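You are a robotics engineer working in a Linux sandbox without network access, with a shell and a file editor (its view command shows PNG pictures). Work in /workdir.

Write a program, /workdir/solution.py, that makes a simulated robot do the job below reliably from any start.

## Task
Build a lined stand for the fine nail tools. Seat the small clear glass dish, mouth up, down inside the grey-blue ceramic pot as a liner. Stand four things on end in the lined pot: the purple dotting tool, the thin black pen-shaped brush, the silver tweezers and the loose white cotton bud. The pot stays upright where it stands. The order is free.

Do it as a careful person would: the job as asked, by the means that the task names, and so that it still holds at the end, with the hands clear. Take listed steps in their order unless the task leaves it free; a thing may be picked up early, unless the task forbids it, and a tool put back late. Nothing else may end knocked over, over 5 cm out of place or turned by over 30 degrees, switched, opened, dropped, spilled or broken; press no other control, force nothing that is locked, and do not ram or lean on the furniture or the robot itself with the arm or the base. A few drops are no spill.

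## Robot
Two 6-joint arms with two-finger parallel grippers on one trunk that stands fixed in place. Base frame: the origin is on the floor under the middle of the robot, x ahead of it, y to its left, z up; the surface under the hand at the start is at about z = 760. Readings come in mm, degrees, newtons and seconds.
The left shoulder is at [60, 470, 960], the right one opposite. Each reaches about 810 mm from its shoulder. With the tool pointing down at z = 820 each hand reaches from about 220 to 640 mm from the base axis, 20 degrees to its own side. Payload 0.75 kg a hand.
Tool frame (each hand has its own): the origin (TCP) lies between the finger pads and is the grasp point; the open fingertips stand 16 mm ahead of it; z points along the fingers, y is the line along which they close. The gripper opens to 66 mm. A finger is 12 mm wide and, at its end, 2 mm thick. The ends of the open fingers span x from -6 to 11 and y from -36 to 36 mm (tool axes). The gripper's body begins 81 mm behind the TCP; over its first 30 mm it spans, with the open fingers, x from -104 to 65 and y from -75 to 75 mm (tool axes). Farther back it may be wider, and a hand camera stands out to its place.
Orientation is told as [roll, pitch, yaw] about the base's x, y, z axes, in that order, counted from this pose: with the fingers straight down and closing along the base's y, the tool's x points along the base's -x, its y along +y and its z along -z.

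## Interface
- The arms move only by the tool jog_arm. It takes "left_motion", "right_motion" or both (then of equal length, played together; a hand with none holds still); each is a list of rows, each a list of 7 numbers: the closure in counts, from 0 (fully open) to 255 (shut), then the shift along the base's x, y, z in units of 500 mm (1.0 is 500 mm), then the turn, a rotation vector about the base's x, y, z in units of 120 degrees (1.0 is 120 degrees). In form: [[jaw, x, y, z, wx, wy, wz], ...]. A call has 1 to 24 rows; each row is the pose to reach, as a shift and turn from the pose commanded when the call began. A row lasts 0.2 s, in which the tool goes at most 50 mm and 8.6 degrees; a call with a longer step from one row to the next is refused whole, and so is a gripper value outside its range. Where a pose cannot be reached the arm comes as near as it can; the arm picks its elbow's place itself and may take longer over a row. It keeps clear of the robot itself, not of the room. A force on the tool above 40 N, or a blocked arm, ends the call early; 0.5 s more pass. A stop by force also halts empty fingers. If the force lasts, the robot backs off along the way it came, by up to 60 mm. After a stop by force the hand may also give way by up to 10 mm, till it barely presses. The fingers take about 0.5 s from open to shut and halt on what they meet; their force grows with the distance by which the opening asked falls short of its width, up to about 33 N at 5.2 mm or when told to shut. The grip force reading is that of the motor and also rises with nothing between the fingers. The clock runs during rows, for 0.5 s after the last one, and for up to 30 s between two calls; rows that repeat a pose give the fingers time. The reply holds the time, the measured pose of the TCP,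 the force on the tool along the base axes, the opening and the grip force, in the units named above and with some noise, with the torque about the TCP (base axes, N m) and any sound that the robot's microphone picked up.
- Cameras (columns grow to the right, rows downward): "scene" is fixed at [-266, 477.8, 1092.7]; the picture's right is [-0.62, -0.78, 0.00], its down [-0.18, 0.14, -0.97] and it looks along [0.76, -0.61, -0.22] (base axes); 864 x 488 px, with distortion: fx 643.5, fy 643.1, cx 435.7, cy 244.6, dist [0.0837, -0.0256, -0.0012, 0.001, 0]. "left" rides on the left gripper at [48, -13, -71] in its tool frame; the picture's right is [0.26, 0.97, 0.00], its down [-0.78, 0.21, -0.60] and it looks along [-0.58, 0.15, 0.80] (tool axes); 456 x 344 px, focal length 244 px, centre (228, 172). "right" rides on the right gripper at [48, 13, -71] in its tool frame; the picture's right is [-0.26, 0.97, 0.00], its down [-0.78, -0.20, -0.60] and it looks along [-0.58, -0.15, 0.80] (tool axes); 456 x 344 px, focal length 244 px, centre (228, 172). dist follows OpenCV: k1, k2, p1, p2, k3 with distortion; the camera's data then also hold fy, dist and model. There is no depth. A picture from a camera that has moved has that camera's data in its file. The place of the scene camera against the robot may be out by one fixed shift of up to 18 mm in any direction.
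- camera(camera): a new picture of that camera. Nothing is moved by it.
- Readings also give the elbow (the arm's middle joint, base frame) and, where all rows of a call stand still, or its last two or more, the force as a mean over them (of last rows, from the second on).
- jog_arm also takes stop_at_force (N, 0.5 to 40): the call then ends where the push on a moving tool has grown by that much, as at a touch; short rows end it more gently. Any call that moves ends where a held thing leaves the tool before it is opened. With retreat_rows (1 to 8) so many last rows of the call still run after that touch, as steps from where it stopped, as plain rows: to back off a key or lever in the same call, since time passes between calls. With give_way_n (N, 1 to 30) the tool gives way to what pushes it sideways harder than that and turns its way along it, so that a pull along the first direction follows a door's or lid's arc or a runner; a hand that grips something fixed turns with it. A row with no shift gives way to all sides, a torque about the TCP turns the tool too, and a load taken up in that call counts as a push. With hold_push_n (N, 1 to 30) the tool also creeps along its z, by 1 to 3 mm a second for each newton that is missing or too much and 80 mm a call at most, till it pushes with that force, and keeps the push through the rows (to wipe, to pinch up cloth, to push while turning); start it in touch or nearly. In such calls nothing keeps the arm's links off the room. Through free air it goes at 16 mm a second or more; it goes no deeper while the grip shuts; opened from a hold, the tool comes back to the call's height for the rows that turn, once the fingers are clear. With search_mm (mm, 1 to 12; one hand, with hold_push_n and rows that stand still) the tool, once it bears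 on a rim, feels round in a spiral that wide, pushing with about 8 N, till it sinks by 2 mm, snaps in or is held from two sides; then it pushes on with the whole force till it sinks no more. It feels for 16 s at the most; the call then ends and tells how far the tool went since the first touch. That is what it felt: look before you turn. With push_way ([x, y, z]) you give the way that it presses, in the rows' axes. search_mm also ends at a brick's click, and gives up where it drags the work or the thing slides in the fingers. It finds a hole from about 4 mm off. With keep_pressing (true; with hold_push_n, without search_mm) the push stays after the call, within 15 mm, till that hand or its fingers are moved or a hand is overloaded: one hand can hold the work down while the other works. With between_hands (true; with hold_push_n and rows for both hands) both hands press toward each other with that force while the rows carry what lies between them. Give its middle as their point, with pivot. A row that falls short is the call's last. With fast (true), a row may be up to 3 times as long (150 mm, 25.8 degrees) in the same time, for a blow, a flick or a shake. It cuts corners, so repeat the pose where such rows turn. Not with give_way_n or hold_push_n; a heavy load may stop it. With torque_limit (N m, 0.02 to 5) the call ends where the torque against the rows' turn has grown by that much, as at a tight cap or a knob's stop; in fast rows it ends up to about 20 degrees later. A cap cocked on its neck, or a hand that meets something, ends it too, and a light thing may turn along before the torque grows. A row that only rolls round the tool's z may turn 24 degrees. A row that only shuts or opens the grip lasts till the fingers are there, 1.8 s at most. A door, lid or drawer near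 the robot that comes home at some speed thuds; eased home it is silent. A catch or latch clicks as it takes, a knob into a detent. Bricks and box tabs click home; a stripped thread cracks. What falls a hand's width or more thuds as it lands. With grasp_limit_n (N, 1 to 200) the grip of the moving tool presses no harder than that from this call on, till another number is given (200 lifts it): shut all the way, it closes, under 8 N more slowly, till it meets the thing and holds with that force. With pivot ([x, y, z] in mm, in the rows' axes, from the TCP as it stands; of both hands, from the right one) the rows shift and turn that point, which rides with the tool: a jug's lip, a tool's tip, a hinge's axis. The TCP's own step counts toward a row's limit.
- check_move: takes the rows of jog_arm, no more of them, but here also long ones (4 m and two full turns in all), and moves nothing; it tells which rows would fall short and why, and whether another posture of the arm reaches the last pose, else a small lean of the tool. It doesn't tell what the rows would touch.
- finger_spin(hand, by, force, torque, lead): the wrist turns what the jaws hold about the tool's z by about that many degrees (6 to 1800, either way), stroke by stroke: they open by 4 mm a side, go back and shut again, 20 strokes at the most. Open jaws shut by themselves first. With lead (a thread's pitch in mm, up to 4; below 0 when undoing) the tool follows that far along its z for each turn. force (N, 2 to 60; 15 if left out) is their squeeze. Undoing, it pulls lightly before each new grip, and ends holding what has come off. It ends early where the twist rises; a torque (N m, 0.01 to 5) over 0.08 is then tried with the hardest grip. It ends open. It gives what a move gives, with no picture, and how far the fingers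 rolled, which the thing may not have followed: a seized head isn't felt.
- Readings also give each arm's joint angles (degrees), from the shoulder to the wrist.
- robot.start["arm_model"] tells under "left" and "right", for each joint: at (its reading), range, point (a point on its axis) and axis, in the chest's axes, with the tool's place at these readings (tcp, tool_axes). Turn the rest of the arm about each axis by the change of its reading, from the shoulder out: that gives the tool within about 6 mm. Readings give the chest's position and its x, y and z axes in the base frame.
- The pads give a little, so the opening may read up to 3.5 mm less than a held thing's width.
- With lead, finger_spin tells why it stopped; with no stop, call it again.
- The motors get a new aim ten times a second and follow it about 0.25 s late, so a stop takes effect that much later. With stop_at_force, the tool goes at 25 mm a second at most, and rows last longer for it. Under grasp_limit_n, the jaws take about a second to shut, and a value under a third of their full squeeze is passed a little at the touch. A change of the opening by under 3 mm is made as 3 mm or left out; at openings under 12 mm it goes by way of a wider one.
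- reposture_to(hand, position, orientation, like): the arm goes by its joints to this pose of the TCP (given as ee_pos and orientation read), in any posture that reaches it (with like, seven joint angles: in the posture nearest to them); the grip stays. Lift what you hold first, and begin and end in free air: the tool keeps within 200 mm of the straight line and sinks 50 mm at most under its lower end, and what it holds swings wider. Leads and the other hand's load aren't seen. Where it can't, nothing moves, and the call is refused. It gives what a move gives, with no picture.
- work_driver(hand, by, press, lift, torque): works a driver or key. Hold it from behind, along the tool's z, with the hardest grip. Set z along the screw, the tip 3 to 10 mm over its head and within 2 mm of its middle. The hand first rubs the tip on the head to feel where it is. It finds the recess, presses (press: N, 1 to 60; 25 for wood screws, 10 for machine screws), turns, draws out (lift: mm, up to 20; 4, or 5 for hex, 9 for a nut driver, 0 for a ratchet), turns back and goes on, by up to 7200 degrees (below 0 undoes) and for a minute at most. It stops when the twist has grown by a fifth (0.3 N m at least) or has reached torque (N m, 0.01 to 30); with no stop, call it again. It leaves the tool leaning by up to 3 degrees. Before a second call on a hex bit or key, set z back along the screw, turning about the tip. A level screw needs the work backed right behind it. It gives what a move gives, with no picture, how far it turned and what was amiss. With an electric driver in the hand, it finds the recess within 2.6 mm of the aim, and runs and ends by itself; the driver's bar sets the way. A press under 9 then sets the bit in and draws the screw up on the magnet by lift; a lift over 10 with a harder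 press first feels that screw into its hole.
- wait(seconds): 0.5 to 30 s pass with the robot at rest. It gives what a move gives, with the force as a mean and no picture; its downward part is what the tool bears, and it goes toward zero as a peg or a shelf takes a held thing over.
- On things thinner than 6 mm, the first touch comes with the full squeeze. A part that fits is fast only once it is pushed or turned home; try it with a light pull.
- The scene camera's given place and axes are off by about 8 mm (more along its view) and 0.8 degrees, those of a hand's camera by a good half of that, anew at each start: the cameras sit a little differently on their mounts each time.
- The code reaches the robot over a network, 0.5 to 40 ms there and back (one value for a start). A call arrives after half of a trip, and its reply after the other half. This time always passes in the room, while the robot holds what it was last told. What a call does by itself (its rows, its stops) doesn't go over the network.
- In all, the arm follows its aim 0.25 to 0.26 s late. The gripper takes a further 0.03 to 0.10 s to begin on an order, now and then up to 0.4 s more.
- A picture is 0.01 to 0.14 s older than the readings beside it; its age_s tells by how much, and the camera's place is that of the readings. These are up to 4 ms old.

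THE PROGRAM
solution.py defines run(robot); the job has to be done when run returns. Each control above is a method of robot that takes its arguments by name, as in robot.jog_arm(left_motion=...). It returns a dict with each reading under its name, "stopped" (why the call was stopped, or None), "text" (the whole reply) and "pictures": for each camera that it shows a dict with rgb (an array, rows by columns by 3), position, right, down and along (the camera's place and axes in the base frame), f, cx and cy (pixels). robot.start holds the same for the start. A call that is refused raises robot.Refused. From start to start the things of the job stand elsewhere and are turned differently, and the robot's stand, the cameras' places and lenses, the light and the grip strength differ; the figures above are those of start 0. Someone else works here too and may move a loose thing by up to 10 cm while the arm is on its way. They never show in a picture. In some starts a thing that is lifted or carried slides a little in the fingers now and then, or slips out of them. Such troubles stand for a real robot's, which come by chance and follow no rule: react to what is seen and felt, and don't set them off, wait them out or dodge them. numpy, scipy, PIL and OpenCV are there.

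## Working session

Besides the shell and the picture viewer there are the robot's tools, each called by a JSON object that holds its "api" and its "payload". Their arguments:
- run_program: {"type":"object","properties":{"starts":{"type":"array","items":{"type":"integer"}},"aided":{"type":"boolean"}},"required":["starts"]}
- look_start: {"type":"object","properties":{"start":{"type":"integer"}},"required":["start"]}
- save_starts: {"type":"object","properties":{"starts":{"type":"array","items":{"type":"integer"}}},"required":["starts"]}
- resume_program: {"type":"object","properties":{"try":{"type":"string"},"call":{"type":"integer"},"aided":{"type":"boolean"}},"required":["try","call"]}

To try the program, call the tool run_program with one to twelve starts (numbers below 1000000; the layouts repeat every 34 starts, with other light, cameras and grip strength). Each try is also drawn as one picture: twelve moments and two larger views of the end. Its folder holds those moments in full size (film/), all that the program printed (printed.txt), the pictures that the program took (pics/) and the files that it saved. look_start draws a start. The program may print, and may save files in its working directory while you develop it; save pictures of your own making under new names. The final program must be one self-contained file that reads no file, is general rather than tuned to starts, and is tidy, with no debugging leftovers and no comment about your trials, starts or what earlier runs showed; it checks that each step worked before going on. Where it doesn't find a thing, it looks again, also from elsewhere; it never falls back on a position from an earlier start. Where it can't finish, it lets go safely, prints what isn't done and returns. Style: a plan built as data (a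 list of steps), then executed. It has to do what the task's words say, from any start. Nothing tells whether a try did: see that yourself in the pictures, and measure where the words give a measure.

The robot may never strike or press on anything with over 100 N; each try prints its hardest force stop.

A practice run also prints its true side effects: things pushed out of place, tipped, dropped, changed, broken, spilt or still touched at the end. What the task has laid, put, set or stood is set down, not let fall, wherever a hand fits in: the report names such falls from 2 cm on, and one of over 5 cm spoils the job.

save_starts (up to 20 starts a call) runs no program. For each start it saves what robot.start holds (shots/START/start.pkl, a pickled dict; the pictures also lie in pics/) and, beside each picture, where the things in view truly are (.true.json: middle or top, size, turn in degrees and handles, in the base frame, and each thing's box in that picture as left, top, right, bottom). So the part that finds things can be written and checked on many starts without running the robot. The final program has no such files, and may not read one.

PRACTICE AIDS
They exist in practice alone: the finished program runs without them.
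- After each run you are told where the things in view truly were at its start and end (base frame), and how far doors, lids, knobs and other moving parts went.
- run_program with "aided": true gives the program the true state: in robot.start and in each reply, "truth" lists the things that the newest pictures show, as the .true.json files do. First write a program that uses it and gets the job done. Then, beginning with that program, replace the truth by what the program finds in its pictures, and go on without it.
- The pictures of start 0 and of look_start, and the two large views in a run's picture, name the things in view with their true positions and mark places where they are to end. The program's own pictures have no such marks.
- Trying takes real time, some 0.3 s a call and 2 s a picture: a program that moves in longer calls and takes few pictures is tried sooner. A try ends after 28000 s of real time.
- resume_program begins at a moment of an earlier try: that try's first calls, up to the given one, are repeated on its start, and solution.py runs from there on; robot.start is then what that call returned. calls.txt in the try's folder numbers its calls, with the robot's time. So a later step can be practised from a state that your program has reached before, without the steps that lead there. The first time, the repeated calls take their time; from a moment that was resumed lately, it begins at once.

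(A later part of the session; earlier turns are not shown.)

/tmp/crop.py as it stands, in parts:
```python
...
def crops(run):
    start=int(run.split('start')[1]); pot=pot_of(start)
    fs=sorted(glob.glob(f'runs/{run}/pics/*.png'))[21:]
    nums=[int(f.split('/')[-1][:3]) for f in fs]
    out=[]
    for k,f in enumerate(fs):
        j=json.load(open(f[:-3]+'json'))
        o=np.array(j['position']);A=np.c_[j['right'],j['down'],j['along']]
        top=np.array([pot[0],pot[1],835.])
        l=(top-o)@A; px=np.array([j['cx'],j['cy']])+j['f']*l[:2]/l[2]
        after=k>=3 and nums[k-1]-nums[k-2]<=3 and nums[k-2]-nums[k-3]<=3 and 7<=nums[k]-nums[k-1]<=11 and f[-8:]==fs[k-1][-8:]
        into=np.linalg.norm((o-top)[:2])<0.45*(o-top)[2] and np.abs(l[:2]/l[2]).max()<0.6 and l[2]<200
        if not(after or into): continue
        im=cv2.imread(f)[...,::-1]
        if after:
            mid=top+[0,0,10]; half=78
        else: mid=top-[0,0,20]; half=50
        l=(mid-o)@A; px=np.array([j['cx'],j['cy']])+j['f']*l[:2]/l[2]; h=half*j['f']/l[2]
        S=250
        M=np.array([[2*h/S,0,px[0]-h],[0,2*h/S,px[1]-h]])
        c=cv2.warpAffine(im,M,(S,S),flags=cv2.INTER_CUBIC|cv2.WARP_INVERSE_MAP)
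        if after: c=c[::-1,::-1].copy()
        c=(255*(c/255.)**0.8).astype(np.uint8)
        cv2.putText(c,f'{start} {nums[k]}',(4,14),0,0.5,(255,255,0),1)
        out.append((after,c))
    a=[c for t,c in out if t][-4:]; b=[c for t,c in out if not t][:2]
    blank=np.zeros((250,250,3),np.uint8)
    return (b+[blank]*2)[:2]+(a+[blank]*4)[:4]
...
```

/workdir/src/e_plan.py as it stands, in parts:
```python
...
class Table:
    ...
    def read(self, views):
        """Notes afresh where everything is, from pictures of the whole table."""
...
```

View /tmp/m.png

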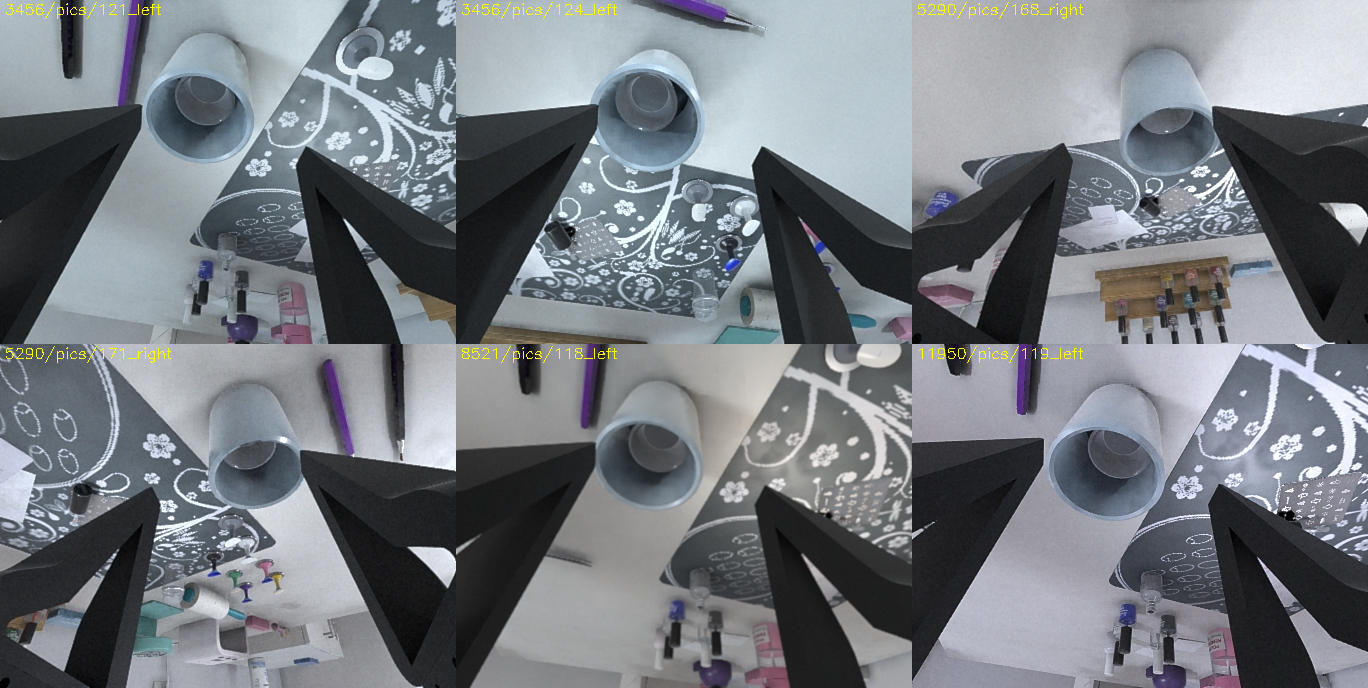

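{"api": "run_program", "payload": {"starts": [20400,23801,27204,30606,34007,37408,40809,44210,47612,51013,54414,57817]}}

```text
start 20400: the program ran to its end; ended at 434 s after 247 calls; force stops 0; side effects: none; picture: runs/023_start20400/film.png
truly, at the start (base frame, mm): glass dish middle [457.0, -33.0, 774.0], turned -80.0 degrees; tool pot middle [449.0, 83.0, 795.0], turned -166.0 degrees; dotting tool middle [383.0, 157.0, 764.0], turned -90.0 degrees; clean-up brush middle [340.0, 168.0, 764.0], turned -90.0 degrees; decal tweezers middle [398.0, -104.0, 765.0], turned -73.0 degrees; cotton bud middle [340.0, 10.0, 762.0], turned 0.0 degrees; tweezers arm middle [401.0, -97.0, 764.0], turned to -0.0 degrees (shut 0.0, open 4.0); polish brush cap middle [555.0, -155.0, 798.0], turned -115.0 degrees; practice nail on the grey stand middle [533.0, 215.0, 778.0], turned -78.0 degrees; polish brush cap middle [565.0, -215.0, 798.0], turned -101.0 degrees; practice nail on the white stand middle [540.0, 270.0, 778.0], turned -95.0 degrees; blue stamping polish middle [555.0, -155.0, 783.0], turned -115.0 degrees; silver stamping polish middle [555.0, -65.0, 785.0], turned -80.0 degrees; polish brush cap middle [570.0, -280.0, 798.0], turned -59.0 degrees; white stamping polish middle [565.0, -215.0, 783.0], turned -101.0 degrees; practice nail on the pink stand middle [550.0, 355.0, 777.0], turned -86.0 degrees
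truly, at the end (base frame, mm): tool pot middle [449.0, 83.0, 795.0], turned -165.0 degrees; dotting tool middle [463.0, 84.0, 830.0], turned -6.0 degrees; clean-up brush middle [469.0, 77.0, 827.0], turned -3.0 degrees; decal tweezers middle [468.0, 85.0, 822.0], turned 5.0 degrees; polish brush cap middle [570.0, -280.0, 798.0], turned -59.0 degrees; polish brush cap middle [565.0, -215.0, 798.0], turned -101.0 degrees; gel polish bottle middle [570.0, -280.0, 783.0], turned -59.0 degrees; white stamping polish middle [565.0, -215.0, 783.0], turned -101.0 degrees; polish brush cap middle [555.0, -155.0, 798.0], turned -115.0 degrees; tweezers arm middle [464.0, 90.0, 817.0], turned to -0.0 degrees (shut 0.0, open 4.0); polish brush cap middle [635.0, -220.0, 798.0], turned -73.0 degrees; blue stamping polish middle [555.0, -155.0, 783.0], turned -115.0 degrees
truly, parts that move: tweezers arm turns from 0 (shut) to 4 (open) degrees: -0 at the start, -0 to 4.2 on the way, -0 at the end; jelly stamper head slides from 0 (shut) to 4 (open) mm: -0 at the start, -0 to -0 on the way, -0 at the end; sticky roll turns from 0 (shut) to 360 (open) degrees: -0 at the start, -0 to -0 on the way, -0 at the end
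Done: the lined pot holds all four things.

start 23801: the program ran to its end; ended at 442 s after 249 calls; force stops 0; side effects: none; picture: runs/023_start23801/film.png
truly, at the start (base frame, mm): glass dish middle [377.0, 9.0, 774.0], turned 12.0 degrees; tool pot middle [440.0, 104.0, 795.0], turned 92.0 degrees; dotting tool middle [383.0, 157.0, 764.0], turned -90.0 degrees; clean-up brush middle [340.0, 167.0, 764.0], turned -90.0 degrees; decal tweezers middle [308.0, -152.0, 765.0], turned -98.0 degrees; cotton bud middle [340.0, 10.0, 762.0], turned 0.0 degrees; tweezers arm middle [314.0, -146.0, 764.0], turned to -0.0 degrees (shut 0.0, open 4.0); practice nail on the white stand middle [540.0, 270.0, 778.0], turned -95.0 degrees; practice nail on the pink stand middle [550.0, 355.0, 777.0], turned -86.0 degrees; practice nail on the grey stand middle [533.0, 215.0, 778.0], turned -78.0 degrees; polish brush cap middle [555.0, -155.0, 798.0], turned -115.0 degrees; practice nail on the yellow stand middle [555.0, 415.0, 777.0], turned -68.0 degrees; practice nail on the black stand middle [600.0, 275.0, 778.0], turned -104.0 degrees; polish brush cap middle [565.0, -215.0, 798.0], turned -101.0 degrees; practice nail on the green stand middle [610.0, 355.0, 777.0], turned -77.0 degrees; jelly stamper head middle [670.0, 265.0, 813.0], slid to -0.0 (shut 0.0, open 4.0)
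truly, at the end (base frame, mm): tool pot middle [439.0, 105.0, 795.0], turned 94.0 degrees; dotting tool middle [460.0, 110.0, 827.0], turned 4.0 degrees; clean-up brush middle [453.0, 102.0, 831.0], turned 43.0 degrees; decal tweezers middle [456.0, 105.0, 820.0], turned -174.0 degrees; polish brush cap middle [570.0, -280.0, 798.0], turned -59.0 degrees; practice nail on the pink stand middle [550.0, 355.0, 777.0], turned -86.0 degrees; practice nail on the white stand middle [540.0, 270.0, 778.0], turned -95.0 degrees; polish brush cap middle [565.0, -215.0, 798.0], turned -101.0 degrees; gel polish bottle middle [570.0, -280.0, 783.0], turned -59.0 degrees; practice nail on the grey stand middle [533.0, 215.0, 778.0], turned -78.0 degrees; white stamping polish middle [565.0, -215.0, 783.0], turned -101.0 degrees; polish brush cap middle [555.0, -155.0, 798.0], turned -115.0 degrees; practice nail on the black stand middle [600.0, 275.0, 778.0], turned -104.0 degrees; polish brush cap middle [635.0, -220.0, 798.0], turned -73.0 degrees; blue stamping polish middle [555.0, -155.0, 783.0], turned -115.0 degrees
truly, parts that move: tweezers arm turns from 0 (shut) to 4 (open) degrees: -0 at the start, -0 to 4.2 on the way, -0 at the end; jelly stamper head slides from 0 (shut) to 4 (open) mm: -0 at the start, -0 to -0 on the way, -0 at the end; sticky roll turns from 0 (shut) to 360 (open) degrees: -0 at the start, -0 to -0 on the way, -0 at the end
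Done: the lined pot holds all four things.

start 27204: the program ran to its end; ended at 430 s after 245 calls; force stops 0; side effects: none; picture: runs/023_start27204/film.png
truly, at the start (base frame, mm): glass dish middle [433.0, -162.0, 774.0], turned 62.0 degrees; tool pot middle [554.0, -11.0, 795.0], turned -150.0 degrees; dotting tool middle [483.0, 57.0, 764.0], turned -90.0 degrees; clean-up brush middle [440.0, 67.0, 764.0], turned -90.0 degrees; decal tweezers middle [339.0, -190.0, 765.0], turned -94.0 degrees; cotton bud middle [440.0, -90.0, 762.0], turned 0.0 degrees; tweezers arm middle [344.0, -184.0, 764.0], turned to -0.0 degrees (shut 0.0, open 4.0); practice nail on the grey stand middle [633.0, 115.0, 778.0], turned -78.0 degrees; polish brush cap middle [655.0, -255.0, 798.0], turned -115.0 degrees; practice nail on the white stand middle [640.0, 170.0, 778.0], turned -95.0 degrees; polish brush cap middle [665.0, -315.0, 798.0], turned -101.0 degrees; blue stamping polish middle [655.0, -255.0, 783.0], turned -115.0 degrees; silver stamping polish middle [655.0, -165.0, 785.0], turned -80.0 degrees; polish brush cap middle [670.0, -380.0, 798.0], turned -59.0 degrees; white stamping polish middle [665.0, -315.0, 783.0], turned -101.0 degrees; practice nail on the pink stand middle [650.0, 255.0, 777.0], turned -86.0 degrees
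truly, at the end (base frame, mm): tool pot middle [554.0, -11.0, 795.0], turned -149.0 degrees; dotting tool middle [570.0, -12.0, 832.0], turned -7.0 degrees; clean-up brush middle [578.0, -19.0, 833.0], turned -10.0 degrees; polish brush cap middle [670.0, -380.0, 798.0], turned -59.0 degrees; polish brush cap middle [665.0, -315.0, 798.0], turned -101.0 degrees; polish brush cap middle [655.0, -255.0, 798.0], turned -115.0 degrees
truly, parts that move: tweezers arm turns from 0 (shut) to 4 (open) degrees: -0 at the start, -0 to 4.2 on the way, -0 at the end; jelly stamper head slides from 0 (shut) to 4 (open) mm: -0 at the start, -0 to -0 on the way, -0 at the end
Done: the lined pot holds all four things.

start 30606: the program ran to its end; ended at 591 s after 329 calls; force stops 1, the hardest at 40 N; side effects: none; picture: runs/023_start30606/film.png
truly, at the start (base frame, mm): glass dish middle [377.0, -122.0, 774.0], turned 124.0 degrees; tool pot middle [445.0, 115.0, 795.0], turned 150.0 degrees; dotting tool middle [383.0, 157.0, 764.0], turned -90.0 degrees; clean-up brush middle [340.0, 167.0, 764.0], turned -90.0 degrees; decal tweezers middle [319.0, -124.0, 765.0], turned 103.0 degrees; cotton bud middle [340.0, 10.0, 762.0], turned 0.0 degrees; practice nail on the grey stand middle [533.0, 215.0, 778.0], turned -78.0 degrees; practice nail on the white stand middle [540.0, 270.0, 778.0], turned -95.0 degrees; practice nail on the pink stand middle [550.0, 355.0, 777.0], turned -86.0 degrees; practice nail on the black stand middle [600.0, 275.0, 778.0], turned -104.0 degrees; tweezers arm middle [315.0, -131.0, 764.0], turned to -0.0 degrees (shut 0.0, open 4.0); jelly stamper head middle [670.0, 265.0, 813.0], slid to -0.0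 (shut 0.0, open 4.0); practice nail on the yellow stand middle [555.0, 415.0, 777.0], turned -68.0 degrees; practice nail on the green stand middle [610.0, 355.0, 777.0], turned -77.0 degrees; jelly stamper middle [670.0, 265.0, 784.0], turned -90.0 degrees; polish brush cap middle [641.0, 85.0, 770.0], turned 32.0 degrees
truly, at the end (base frame, mm): tool pot middle [445.0, 115.0, 795.0], turned 151.0 degrees; dotting tool middle [458.0, 116.0, 830.0], turned -10.0 degrees; clean-up brush middle [466.0, 112.0, 827.0], turned -14.0 degrees; decal tweezers middle [464.0, 118.0, 822.0], turned 0.0 degrees; cotton bud middle [460.0, 111.0, 807.0], turned -85.0 degrees; polish brush cap middle [570.0, -280.0, 798.0], turned -59.0 degrees; practice nail on the yellow stand middle [555.0, 415.0, 777.0], turned -68.0 degrees; practice nail on the pink stand middle [550.0, 355.0, 777.0], turned -86.0 degrees; gel polish bottle middle [570.0, -280.0, 783.0], turned -59.0 degrees; practice nail on the white stand middle [540.0, 270.0, 778.0], turned -95.0 degrees; tweezers arm middle [460.0, 123.0, 817.0], turned to -0.0 degrees (shut 0.0, open 4.0); practice nail on the grey stand middle [533.0, 215.0, 778.0], turned -78.0 degrees; polish brush cap middle [555.0, -155.0, 798.0], turned -115.0 degrees; practice nail on the green stand middle [610.0, 355.0, 777.0], turned -77.0 degrees; practice nail on the purple stand middle [622.0, 418.0, 777.0], turned -98.0 degrees; practice nail on the black stand middle [600.0, 275.0, 778.0], turned -104.0 degrees
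truly, parts that move: tweezers arm turns from 0 (shut) to 4 (open) degrees: -0 at the start, -0 to 4.2 on the way, -0 at the end; jelly stamper head slides from 0 (shut) to 4 (open) mm: -0 at the start, -0 to -0 on the way, -0 at the end; dispenser lid turns from 0 (shut) to 125 (open) degrees: 0 at the start, 0 to 0 on the way, 0 at the end; mixer power key slides from 0 (shut) to 2 (open) mm: -0 at the start, -0 to -0 on the way, -0 at the end; mixer cup slides from 0 (shut) to 3 (open) mm: -0 at the start, -0 to -0 on the way, -0 at the end; sticky roll turns from 0 (shut) to 360 (open) degrees: -0 at the start, -0 to -0 on the way, -0 at the end
The cotton bud is hard to see in the pot, but it is nowhere on the table.
Done: the lined pot holds all four things.

start 34007: the program ran to its end; ended at 526 s after 293 calls; force stops 0; side effects: none; picture: runs/023_start34007/film.png
truly, at the start (base frame, mm): glass dish middle [402.0, -16.0, 774.0], turned 162.0 degrees; tool pot middle [457.0, 115.0, 795.0], turned 77.0 degrees; dotting tool middle [383.0, 157.0, 764.0], turned -90.0 degrees; clean-up brush middle [340.0, 167.0, 764.0], turned -90.0 degrees; decal tweezers middle [397.0, -184.0, 765.0], turned -78.0 degrees; cotton bud middle [340.0, 10.0, 762.0], turned 0.0 degrees; tweezers arm middle [400.0, -177.0, 764.0], turned to -0.0 degrees (shut 0.0, open 4.0); polish brush cap middle [555.0, -155.0, 798.0], turned -115.0 degrees; polish brush cap middle [565.0, -215.0, 798.0], turned -101.0 degrees; silver stamping polish middle [555.0, -65.0, 785.0], turned -80.0 degrees; blue stamping polish middle [555.0, -155.0, 783.0], turned -115.0 degrees; white stamping polish middle [565.0, -215.0, 783.0], turned -101.0 degrees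; polish brush cap middle [570.0, -280.0, 798.0], turned -59.0 degrees; polish brush cap middle [625.0, -160.0, 798.0], turned -87.0 degrees; gel polish bottle middle [570.0, -280.0, 783.0], turned -59.0 degrees; polish brush cap middle [635.0, -220.0, 798.0], turned -73.0 degrees
truly, at the end (base frame, mm): tool pot middle [457.0, 115.0, 795.0], turned 77.0 degrees; dotting tool middle [474.0, 127.0, 827.0], turned -22.0 degrees; clean-up brush middle [470.0, 116.0, 831.0], turned -3.0 degrees; decal tweezers middle [471.0, 121.0, 821.0], turned -154.0 degrees; polish brush cap middle [570.0, -280.0, 798.0], turned -59.0 degrees; practice nail on the pink stand middle [550.0, 355.0, 777.0], turned -86.0 degrees; practice nail on the white stand middle [540.0, 270.0, 778.0], turned -95.0 degrees; polish brush cap middle [565.0, -215.0, 798.0], turned -101.0 degrees; gel polish bottle middle [570.0, -280.0, 783.0], turned -59.0 degrees; practice nail on the grey stand middle [533.0, 215.0, 778.0], turned -78.0 degrees; practice nail on the green stand middle [610.0, 355.0, 777.0], turned -77.0 degrees; white stamping polish middle [565.0, -215.0, 783.0], turned -101.0 degrees; practice nail on the black stand middle [600.0, 275.0, 778.0], turned -104.0 degrees; polish brush cap middle [555.0, -155.0, 798.0], turned -115.0 degrees; polish brush cap middle [635.0, -220.0, 798.0], turned -73.0 degrees; blue stamping polish middle [555.0, -155.0, 783.0], turned -115.0 degrees
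truly, parts that move: tweezers arm turns from 0 (shut) to 4 (open) degrees: -0 at the start, -0 to 4.2 on the way, -0 at the end; jelly stamper head slides from 0 (shut) to 4 (open) mm: -0 at the start, -0 to -0 on the way, -0 at the end
Done: the lined pot holds all four things.

start 37408: the program ran to its end; ended at 531 s after 296 calls; force stops 0; side effects: none; picture: runs/023_start37408/film.png
truly, at the start (base frame, mm): glass dish middle [441.0, -85.0, 774.0], turned 13.0 degrees; tool pot middle [433.0, 133.0, 795.0], turned 177.0 degrees; dotting tool middle [383.0, 157.0, 764.0], turned -90.0 degrees; clean-up brush middle [340.0, 168.0, 764.0], turned -90.0 degrees; decal tweezers middle [363.0, -158.0, 765.0], turned -175.0 degrees; cotton bud middle [340.0, 10.0, 762.0], turned 0.0 degrees; tweezers arm middle [370.0, -162.0, 764.0], turned to -0.0 degrees (shut 0.0, open 4.0); polish brush cap middle [555.0, -155.0, 798.0], turned -115.0 degrees; polish brush cap middle [565.0, -215.0, 798.0], turned -101.0 degrees; blue stamping polish middle [555.0, -155.0, 783.0], turned -115.0 degrees; silver stamping polish middle [555.0, -65.0, 785.0], turned -80.0 degrees; white stamping polish middle [565.0, -215.0, 783.0], turned -101.0 degrees; polish brush cap middle [570.0, -280.0, 798.0], turned -59.0 degrees; polish brush cap middle [625.0, -160.0, 798.0], turned -87.0 degrees; gel polish bottle middle [570.0, -280.0, 783.0], turned -59.0 degrees; polish brush cap middle [635.0, -220.0, 798.0], turned -73.0 degrees
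truly, at the end (base frame, mm): glass dish middle [429.0, 132.0, 780.0], turned 20.0 degrees; tool pot middle [434.0, 133.0, 795.0], turned 177.0 degrees; dotting tool middle [446.0, 135.0, 830.0], turned 7.0 degrees; clean-up brush middle [454.0, 128.0, 828.0], turned -2.0 degrees; decal tweezers middle [452.0, 135.0, 822.0], turned 16.0 degrees; polish brush cap middle [570.0, -280.0, 798.0], turned -59.0 degrees; tweezers arm middle [448.0, 139.0, 816.0], turned to -0.0 degrees (shut 0.0, open 4.0); practice nail on the white stand middle [540.0, 270.0, 778.0], turned -95.0 degrees; gel polish bottle middle [570.0, -280.0, 783.0], turned -59.0 degrees; polish brush cap middle [565.0, -215.0, 798.0], turned -101.0 degrees; practice nail on the grey stand middle [533.0, 215.0, 778.0], turned -78.0 degrees; white stamping polish middle [565.0, -215.0, 783.0], turned -101.0 degrees; practice nail on the black stand middle [600.0, 275.0, 778.0], turned -104.0 degrees; polish brush cap middle [555.0, -155.0, 798.0], turned -115.0 degrees
truly, parts that move: tweezers arm turns from 0 (shut) to 4 (open) degrees: -0 at the start, -0 to 4.2 on the way, -0 at the end; jelly stamper head slides from 0 (shut) to 4 (open) mm: -0 at the start, -0 to -0 on the way, -0 at the end; sticky roll turns from 0 (shut) to 360 (open) degrees: -0 at the start, -0 to -0 on the way, -0 at the end
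Done: the lined pot holds all four things.

start 40809: the program ran to its end; ended at 517 s after 293 calls; force stops 0; side effects: none; picture: runs/023_start40809/film.png
truly, at the start (base frame, mm): glass dish middle [462.0, 57.0, 774.0], turned 129.0 degrees; tool pot middle [447.0, 147.0, 795.0], turned 133.0 degrees; dotting tool middle [383.0, 157.0, 764.0], turned -90.0 degrees; clean-up brush middle [340.0, 168.0, 764.0], turned -90.0 degrees; decal tweezers middle [339.0, -150.0, 765.0], turned 123.0 degrees; cotton bud middle [340.0, 10.0, 762.0], turned 0.0 degrees; tweezers arm middle [338.0, -158.0, 764.0], turned to -0.0 degrees (shut 0.0, open 4.0); polish brush cap middle [555.0, -155.0, 798.0], turned -115.0 degrees; silver stamping polish middle [555.0, -65.0, 785.0], turned -80.0 degrees; blue stamping polish middle [555.0, -155.0, 783.0], turned -115.0 degrees; polish brush cap middle [565.0, -215.0, 798.0], turned -101.0 degrees; white stamping polish middle [565.0, -215.0, 783.0], turned -101.0 degrees; polish brush cap middle [625.0, -160.0, 798.0], turned -87.0 degrees; polish brush cap middle [570.0, -280.0, 798.0], turned -59.0 degrees; black stamping polish middle [625.0, -160.0, 783.0], turned -87.0 degrees; polish brush cap middle [635.0, -220.0, 798.0], turned -73.0 degrees
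truly, at the end (base frame, mm): glass dish middle [443.0, 149.0, 780.0], turned 134.0 degrees; tool pot middle [448.0, 147.0, 795.0], turned 134.0 degrees; dotting tool middle [465.0, 147.0, 828.0], turned -30.0 degrees; clean-up brush middle [470.0, 140.0, 830.0], turned -7.0 degrees; decal tweezers middle [460.0, 156.0, 822.0], turned 4.0 degrees; tweezers arm middle [461.0, 157.0, 814.0], turned to -0.0 degrees (shut 0.0, open 4.0); polish brush cap middle [570.0, -280.0, 798.0], turned -59.0 degrees; practice nail on the grey stand middle [533.0, 215.0, 778.0], turned -78.0 degrees; polish brush cap middle [565.0, -215.0, 798.0], turned -101.0 degrees; gel polish bottle middle [570.0, -280.0, 783.0], turned -59.0 degrees; white stamping polish middle [565.0, -215.0, 783.0], turned -101.0 degrees; polish brush cap middle [555.0, -155.0, 798.0], turned -115.0 degrees
truly, parts that move: tweezers arm turns from 0 (shut) to 4 (open) degrees: -0 at the start, -0 to 4.2 on the way, -0 at the end; jelly stamper head slides from 0 (shut) to 4 (open) mm: -0 at the start, -0 to -0 on the way, -0 at the end; sticky roll turns from 0 (shut) to 360 (open) degrees: -0 at the start, -0 to -0 on the way, -0 at the end
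Done: the lined pot holds all four things.

start 44210: the program ran to its end; ended at 520 s after 293 calls; force stops 0; side effects: none; picture: runs/023_start44210/film.png
truly, at the start (base frame, mm): glass dish middle [455.0, 14.0, 774.0], turned -177.0 degrees; tool pot middle [447.0, 148.0, 795.0], turned 139.0 degrees; dotting tool middle [383.0, 157.0, 764.0], turned -90.0 degrees; clean-up brush middle [340.0, 167.0, 764.0], turned -90.0 degrees; decal tweezers middle [287.0, -46.0, 765.0], turned -51.0 degrees; cotton bud middle [340.0, 10.0, 762.0], turned 0.0 degrees; tweezers arm middle [287.0, -37.0, 764.0], turned to -0.0 degrees (shut 0.0, open 4.0); practice nail on the grey stand middle [533.0, 215.0, 778.0], turned -78.0 degrees; practice nail on the white stand middle [540.0, 270.0, 778.0], turned -95.0 degrees; polish brush cap middle [555.0, -155.0, 798.0], turned -115.0 degrees; practice nail on the pink stand middle [550.0, 355.0, 777.0], turned -86.0 degrees; silver stamping polish middle [555.0, -65.0, 785.0], turned -80.0 degrees; practice nail on the black stand middle [600.0, 275.0, 778.0], turned -104.0 degrees; polish brush cap middle [565.0, -215.0, 798.0], turned -101.0 degrees; blue stamping polish middle [555.0, -155.0, 783.0], turned -115.0 degrees; practice nail on the yellow stand middle [555.0, 415.0, 777.0], turned -68.0 degrees
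truly, at the end (base frame, mm): glass dish middle [447.0, 148.0, 780.0], turned 170.0 degrees; tool pot middle [448.0, 147.0, 795.0], turned 140.0 degrees; dotting tool middle [464.0, 154.0, 830.0], turned -16.0 degrees; clean-up brush middle [467.0, 162.0, 831.0], turned 3.0 degrees; decal tweezers middle [455.0, 130.0, 822.0], turned -92.0 degrees; cotton bud middle [467.0, 144.0, 808.0], turned -61.0 degrees; polish brush cap middle [570.0, -280.0, 798.0], turned -59.0 degrees; practice nail on the yellow stand middle [555.0, 415.0, 777.0], turned -68.0 degrees; practice nail on the pink stand middle [550.0, 355.0, 777.0], turned -86.0 degrees; practice nail on the white stand middle [540.0, 270.0, 778.0], turned -95.0 degrees; tweezers arm middle [450.0, 132.0, 816.0], turned to -0.0 degrees (shut 0.0, open 4.0); polish brush cap middle [565.0, -215.0, 798.0], turned -101.0 degrees; gel polish bottle middle [570.0, -280.0, 783.0], turned -59.0 degrees; practice nail on the grey stand middle [533.0, 215.0, 778.0], turned -78.0 degrees; practice nail on the green stand middle [610.0, 355.0, 777.0], turned -77.0 degrees; practice nail on the purple stand middle [622.0, 418.0, 777.0], turned -98.0 degrees
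truly, parts that move: tweezers arm turns from 0 (shut) to 4 (open) degrees: -0 at the start, -0 to 4.2 on the way, -0 at the end; jelly stamper head slides from 0 (shut) to 4 (open) mm: -0 at the start, -0 to -0 on the way, -0 at the end; dispenser lid turns from 0 (shut) to 125 (open) degrees: 0 at the start, 0 to 0 on the way, 0 at the end
Done: the lined pot holds all four things.

start 47612: the program ran to its end; ended at 620 s after 339 calls; force stops 0; side effects: none; picture: runs/023_start47612/film.png
truly, at the start (base frame, mm): glass dish middle [486.0, -78.0, 774.0], turned -1.0 degrees; tool pot middle [513.0, 101.0, 795.0], turned 88.0 degrees; dotting tool middle [433.0, 107.0, 764.0], turned -90.0 degrees; clean-up brush middle [390.0, 118.0, 764.0], turned -90.0 degrees; decal tweezers middle [419.0, -67.0, 765.0], turned 88.0 degrees; cotton bud middle [390.0, -40.0, 762.0], turned 0.0 degrees; tweezers arm middle [414.0, -73.0, 764.0], turned to -0.0 degrees (shut 0.0, open 4.0); polish brush cap middle [605.0, -205.0, 798.0], turned -115.0 degrees; silver stamping polish middle [605.0, -115.0, 785.0], turned -80.0 degrees; blue stamping polish middle [605.0, -205.0, 783.0], turned -115.0 degrees; polish brush cap middle [615.0, -265.0, 798.0], turned -101.0 degrees; white stamping polish middle [615.0, -265.0, 783.0], turned -101.0 degrees; polish brush cap middle [675.0, -210.0, 798.0], turned -87.0 degrees; polish brush cap middle [620.0, -330.0, 798.0], turned -59.0 degrees; black stamping polish middle [675.0, -210.0, 783.0], turned -87.0 degrees; practice nail on the grey stand middle [583.0, 165.0, 778.0], turned -78.0 degrees
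truly, at the end (base frame, mm): tool pot middle [513.0, 101.0, 795.0], turned 88.0 degrees; dotting tool middle [530.0, 100.0, 832.0], turned -23.0 degrees; clean-up brush middle [535.0, 94.0, 830.0], turned -35.0 degrees; decal tweezers middle [530.0, 103.0, 824.0], turned 2.0 degrees; polish brush cap middle [620.0, -330.0, 798.0], turned -59.0 degrees; polish brush cap middle [615.0, -265.0, 798.0], turned -101.0 degrees; practice nail on the yellow stand middle [605.0, 365.0, 777.0], turned -68.0 degrees; gel polish bottle middle [620.0, -330.0, 783.0], turned -59.0 degrees; practice nail on the pink stand middle [600.0, 305.0, 777.0], turned -86.0 degrees; polish brush cap middle [605.0, -205.0, 798.0], turned -115.0 degrees; white stamping polish middle [615.0, -265.0, 783.0], turned -101.0 degrees; practice nail on the white stand middle [590.0, 220.0, 778.0], turned -95.0 degrees
truly, parts that move: tweezers arm turns from 0 (shut) to 4 (open) degrees: -0 at the start, -0 to 4.2 on the way, -0 at the end; jelly stamper head slides from 0 (shut) to 4 (open) mm: -0 at the start, -0 to -0 on the way, -0 at the end; dispenser lid turns from 0 (shut) to 125 (open) degrees: 0 at the start, 0 to 0 on the way, 0 at the end; sticky roll turns from 0 (shut) to 360 (open) degrees: -0 at the start, -0 to -0 on the way, -0 at the end
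Done: the lined pot holds all four things.

start 51013: the program ran to its end; ended at 465 s after 263 calls; force stops 0; side effects: none; picture: runs/023_start51013/film.png
truly, at the start (base frame, mm): glass dish middle [495.0, -67.0, 774.0], turned -17.0 degrees; tool pot middle [500.0, 61.0, 795.0], turned 111.0 degrees; dotting tool middle [433.0, 207.0, 764.0], turned -90.0 degrees; clean-up brush middle [390.0, 217.0, 764.0], turned -90.0 degrees; decal tweezers middle [420.0, -170.0, 765.0], turned -68.0 degrees; cotton bud middle [390.0, 60.0, 762.0], turned 0.0 degrees; tweezers arm middle [422.0, -162.0, 764.0], turned to -0.0 degrees (shut 0.0, open 4.0); polish brush cap middle [605.0, -105.0, 798.0], turned -115.0 degrees; practice nail on the grey stand middle [583.0, 265.0, 778.0], turned -78.0 degrees; polish brush cap middle [615.0, -165.0, 798.0], turned -101.0 degrees; practice nail on the white stand middle [590.0, 320.0, 778.0], turned -95.0 degrees; blue stamping polish middle [605.0, -105.0, 783.0], turned -115.0 degrees; silver stamping polish middle [605.0, -15.0, 785.0], turned -80.0 degrees; polish brush cap middle [620.0, -230.0, 798.0], turned -59.0 degrees; white stamping polish middle [615.0, -165.0, 783.0], turned -101.0 degrees; polish brush cap middle [675.0, -110.0, 798.0], turned -87.0 degrees
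truly, at the end (base frame, mm): tool pot middle [500.0, 61.0, 795.0], turned 111.0 degrees; dotting tool middle [517.0, 58.0, 831.0], turned 26.0 degrees; clean-up brush middle [522.0, 53.0, 830.0], turned -36.0 degrees; practice nail on the pink stand middle [600.0, 405.0, 777.0], turned -86.0 degrees; practice nail on the white stand middle [590.0, 320.0, 778.0], turned -95.0 degrees; practice nail on the yellow stand middle [605.0, 465.0, 777.0], turned -68.0 degrees; polish brush cap middle [620.0, -230.0, 798.0], turned -59.0 degrees; practice nail on the grey stand middle [583.0, 265.0, 778.0], turned -78.0 degrees; gel polish bottle middle [620.0, -230.0, 783.0], turned -59.0 degrees
truly, parts that move: tweezers arm turns from 0 (shut) to 4 (open) degrees: -0 at the start, -0 to 4.2 on the way, -0 at the end; jelly stamper head slides from 0 (shut) to 4 (open) mm: -0 at the start, -0 to -0 on the way, -0 at the end
Done: the lined pot holds all four things.

start 54414: the program ran to its end; ended at 453 s after 247 calls; force stops 0; side effects: none; picture: runs/023_start54414/film.png
truly, at the start (base frame, mm): glass dish middle [380.0, -1.0, 774.0], turned 95.0 degrees; tool pot middle [445.0, 109.0, 795.0], turned -162.0 degrees; dotting tool middle [383.0, 157.0, 764.0], turned -90.0 degrees; clean-up brush middle [340.0, 167.0, 764.0], turned -90.0 degrees; decal tweezers middle [382.0, -157.0, 765.0], turned 150.0 degrees; cotton bud middle [340.0, 10.0, 762.0], turned 0.0 degrees; tweezers arm middle [385.0, -165.0, 764.0], turned to -0.0 degrees (shut 0.0, open 4.0); polish brush cap middle [555.0, -155.0, 798.0], turned -115.0 degrees; polish brush cap middle [565.0, -215.0, 798.0], turned -101.0 degrees; blue stamping polish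 middle [555.0, -155.0, 783.0], turned -115.0 degrees; silver stamping polish middle [555.0, -65.0, 785.0], turned -80.0 degrees; white stamping polish middle [565.0, -215.0, 783.0], turned -101.0 degrees; polish brush cap middle [570.0, -280.0, 798.0], turned -59.0 degrees; polish brush cap middle [625.0, -160.0, 798.0], turned -87.0 degrees; practice nail on the grey stand middle [533.0, 215.0, 778.0], turned -78.0 degrees; gel polish bottle middle [570.0, -280.0, 783.0], turned -59.0 degrees
truly, at the end (base frame, mm): tool pot middle [446.0, 109.0, 795.0], turned -162.0 degrees; dotting tool middle [464.0, 117.0, 826.0], turned -31.0 degrees; clean-up brush middle [465.0, 98.0, 828.0], turned -14.0 degrees; decal tweezers middle [465.0, 105.0, 823.0], turned 7.0 degrees; polish brush cap middle [570.0, -280.0, 798.0], turned -59.0 degrees; practice nail on the white stand middle [540.0, 270.0, 778.0], turned -95.0 degrees; polish brush cap middle [565.0, -215.0, 798.0], turned -101.0 degrees; gel polish bottle middle [570.0, -280.0, 783.0], turned -59.0 degrees; practice nail on the grey stand middle [533.0, 215.0, 778.0], turned -78.0 degrees; tweezers arm middle [461.0, 110.0, 817.0], turned to -0.0 degrees (shut 0.0, open 4.0); white stamping polish middle [565.0, -215.0, 783.0], turned -101.0 degrees; polish brush cap middle [555.0, -155.0, 798.0], turned -115.0 degrees; practice nail on the black stand middle [600.0, 275.0, 778.0], turned -104.0 degrees; polish brush cap middle [635.0, -220.0, 798.0], turned -73.0 degrees; blue stamping polish middle [555.0, -155.0, 783.0], turned -115.0 degrees
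truly, parts that move: tweezers arm turns from 0 (shut) to 4 (open) degrees: -0 at the start, -0 to 4.2 on the way, -0 at the end; jelly stamper head slides from 0 (shut) to 4 (open) mm: -0 at the start, -0 to -0 on the way, -0 at the end
Done: the lined pot holds all four things.

start 57817: the program ran to its end; ended at 435 s after 244 calls; force stops 0; side effects: none; picture: runs/023_start57817/film.png
truly, at the start (base frame, mm): glass dish middle [480.0, 8.0, 774.0], turned 98.0 degrees; tool pot middle [461.0, 91.0, 795.0], turned 118.0 degrees; dotting tool middle [383.0, 157.0, 764.0], turned -90.0 degrees; clean-up brush middle [340.0, 167.0, 764.0], turned -90.0 degrees; decal tweezers middle [359.0, -203.0, 765.0], turned -21.0 degrees; cotton bud middle [340.0, 10.0, 762.0], turned 0.0 degrees; tweezers arm middle [355.0, -196.0, 764.0], turned to -0.0 degrees (shut 0.0, open 4.0); polish brush cap middle [555.0, -155.0, 798.0], turned -115.0 degrees; silver stamping polish middle [555.0, -65.0, 785.0], turned -80.0 degrees; polish brush cap middle [565.0, -215.0, 798.0], turned -101.0 degrees; blue stamping polish middle [555.0, -155.0, 783.0], turned -115.0 degrees; white stamping polish middle [565.0, -215.0, 783.0], turned -101.0 degrees; practice nail on the grey stand middle [533.0, 215.0, 778.0], turned -78.0 degrees; polish brush cap middle [625.0, -160.0, 798.0], turned -87.0 degrees; polish brush cap middle [570.0, -280.0, 798.0], turned -59.0 degrees
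truly, at the end (base frame, mm): tool pot middle [461.0, 91.0, 795.0], turned 118.0 degrees; dotting tool middle [476.0, 91.0, 830.0], turned -31.0 degrees; clean-up brush middle [478.0, 79.0, 830.0], turned 0.0 degrees; decal tweezers middle [480.0, 86.0, 820.0], turned -15.0 degrees; practice nail on the pink stand middle [550.0, 355.0, 777.0], turned -86.0 degrees; polish brush cap middle [570.0, -280.0, 798.0], turned -59.0 degrees; gel polish bottle middle [570.0, -280.0, 783.0], turned -59.0 degrees; polish brush cap middle [565.0, -215.0, 798.0], turned -101.0 degrees; practice nail on the green stand middle [610.0, 355.0, 777.0], turned -77.0 degrees; practice nail on the purple stand middle [622.0, 418.0, 777.0], turned -98.0 degrees; white stamping polish middle [565.0, -215.0, 783.0], turned -101.0 degrees; practice nail on the black stand middle [600.0, 275.0, 778.0], turned -104.0 degrees; polish brush cap middle [555.0, -155.0, 798.0], turned -115.0 degrees; polish brush cap middle [635.0, -220.0, 798.0], turned -73.0 degrees; blue stamping polish middle [555.0, -155.0, 783.0], turned -115.0 degrees
truly, parts that move: tweezers arm turns from 0 (shut) to 4 (open) degrees: -0 at the start, -0 to 4.2 on the way, -0 at the end; jelly stamper head slides from 0 (shut) to 4 (open) mm: -0 at the start, -0 to -0 on the way, -0 at the end
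Done: the lined pot holds all four things.
```

```bash
cd /workdir; grep -vn "s jog_arm$\|s camera$" runs/023_start30606/calls.txt | head; ls runs/023_start30606/film; r=runs/023_start30606;  echo $(ls $r/pics/*.png | sed 's/.*\///; s/.png//; s/_left/L/; s/_right/R/; s/_scene/S/' | tail -n +21 | tr '\n' ' ')
python3 - <<'E'
import re
s=open('/tmp/crop.py').read()
s=s.replace("into=np.linalg.norm((o-top)[:2])<0.45*(o-top)[2] and np.abs(l[:2]/l[2]).max()<0.6 and l[2]<200",
"into=k>=1 and (14<=nums[k]-nums[k-1]<=24 and k+1<len(fs) and nums[k+1]-nums[k]<=4 and f[-8:]==fs[k+1][-8:] and nums[k+2]-nums[k+1]>=3 if k+2<len(fs) else False) and np.abs(l[:2]/l[2]).max()<0.7 and l[2]<230\n        into=into or (prev and k>=1); prev=into and not prev")
s=s.replace("    out=[]\n","    out=[]; prev=False\n")
open('/tmp/crop.py','w').write(s)
E
python3 /tmp/crop.py /tmp/a.png 023_start{20400,23801,27204,30606,34007,37408}; python3 /tmp/crop.py /tmp/b.png 023_start{40809,44210,47612,51013,54414,57817}
```

```text
00_0s.png
01_27s.png
02_49s.png
03_75s.png
04_101s.png
05_163s.png
06_212s.png
07_267s.png
08_331s.png
09_418s.png
10_496s.png
11_591s.png
077R 083L 087L 090L 094L 097L 100L 104L 110R 113R 116R 120R 123R 126R 133L 138L 151R 153L 170L 175L 179L 184L 197R 199R 201R 211R 219L 222L 225L 228L 232L 235L 240R 244R 247R 250R 253R 256R 260R 264R 276L 278L 280L 289L 297L 301L 315R 317R 319R 328R 335L 339L 352R 354R 356R 365R
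```

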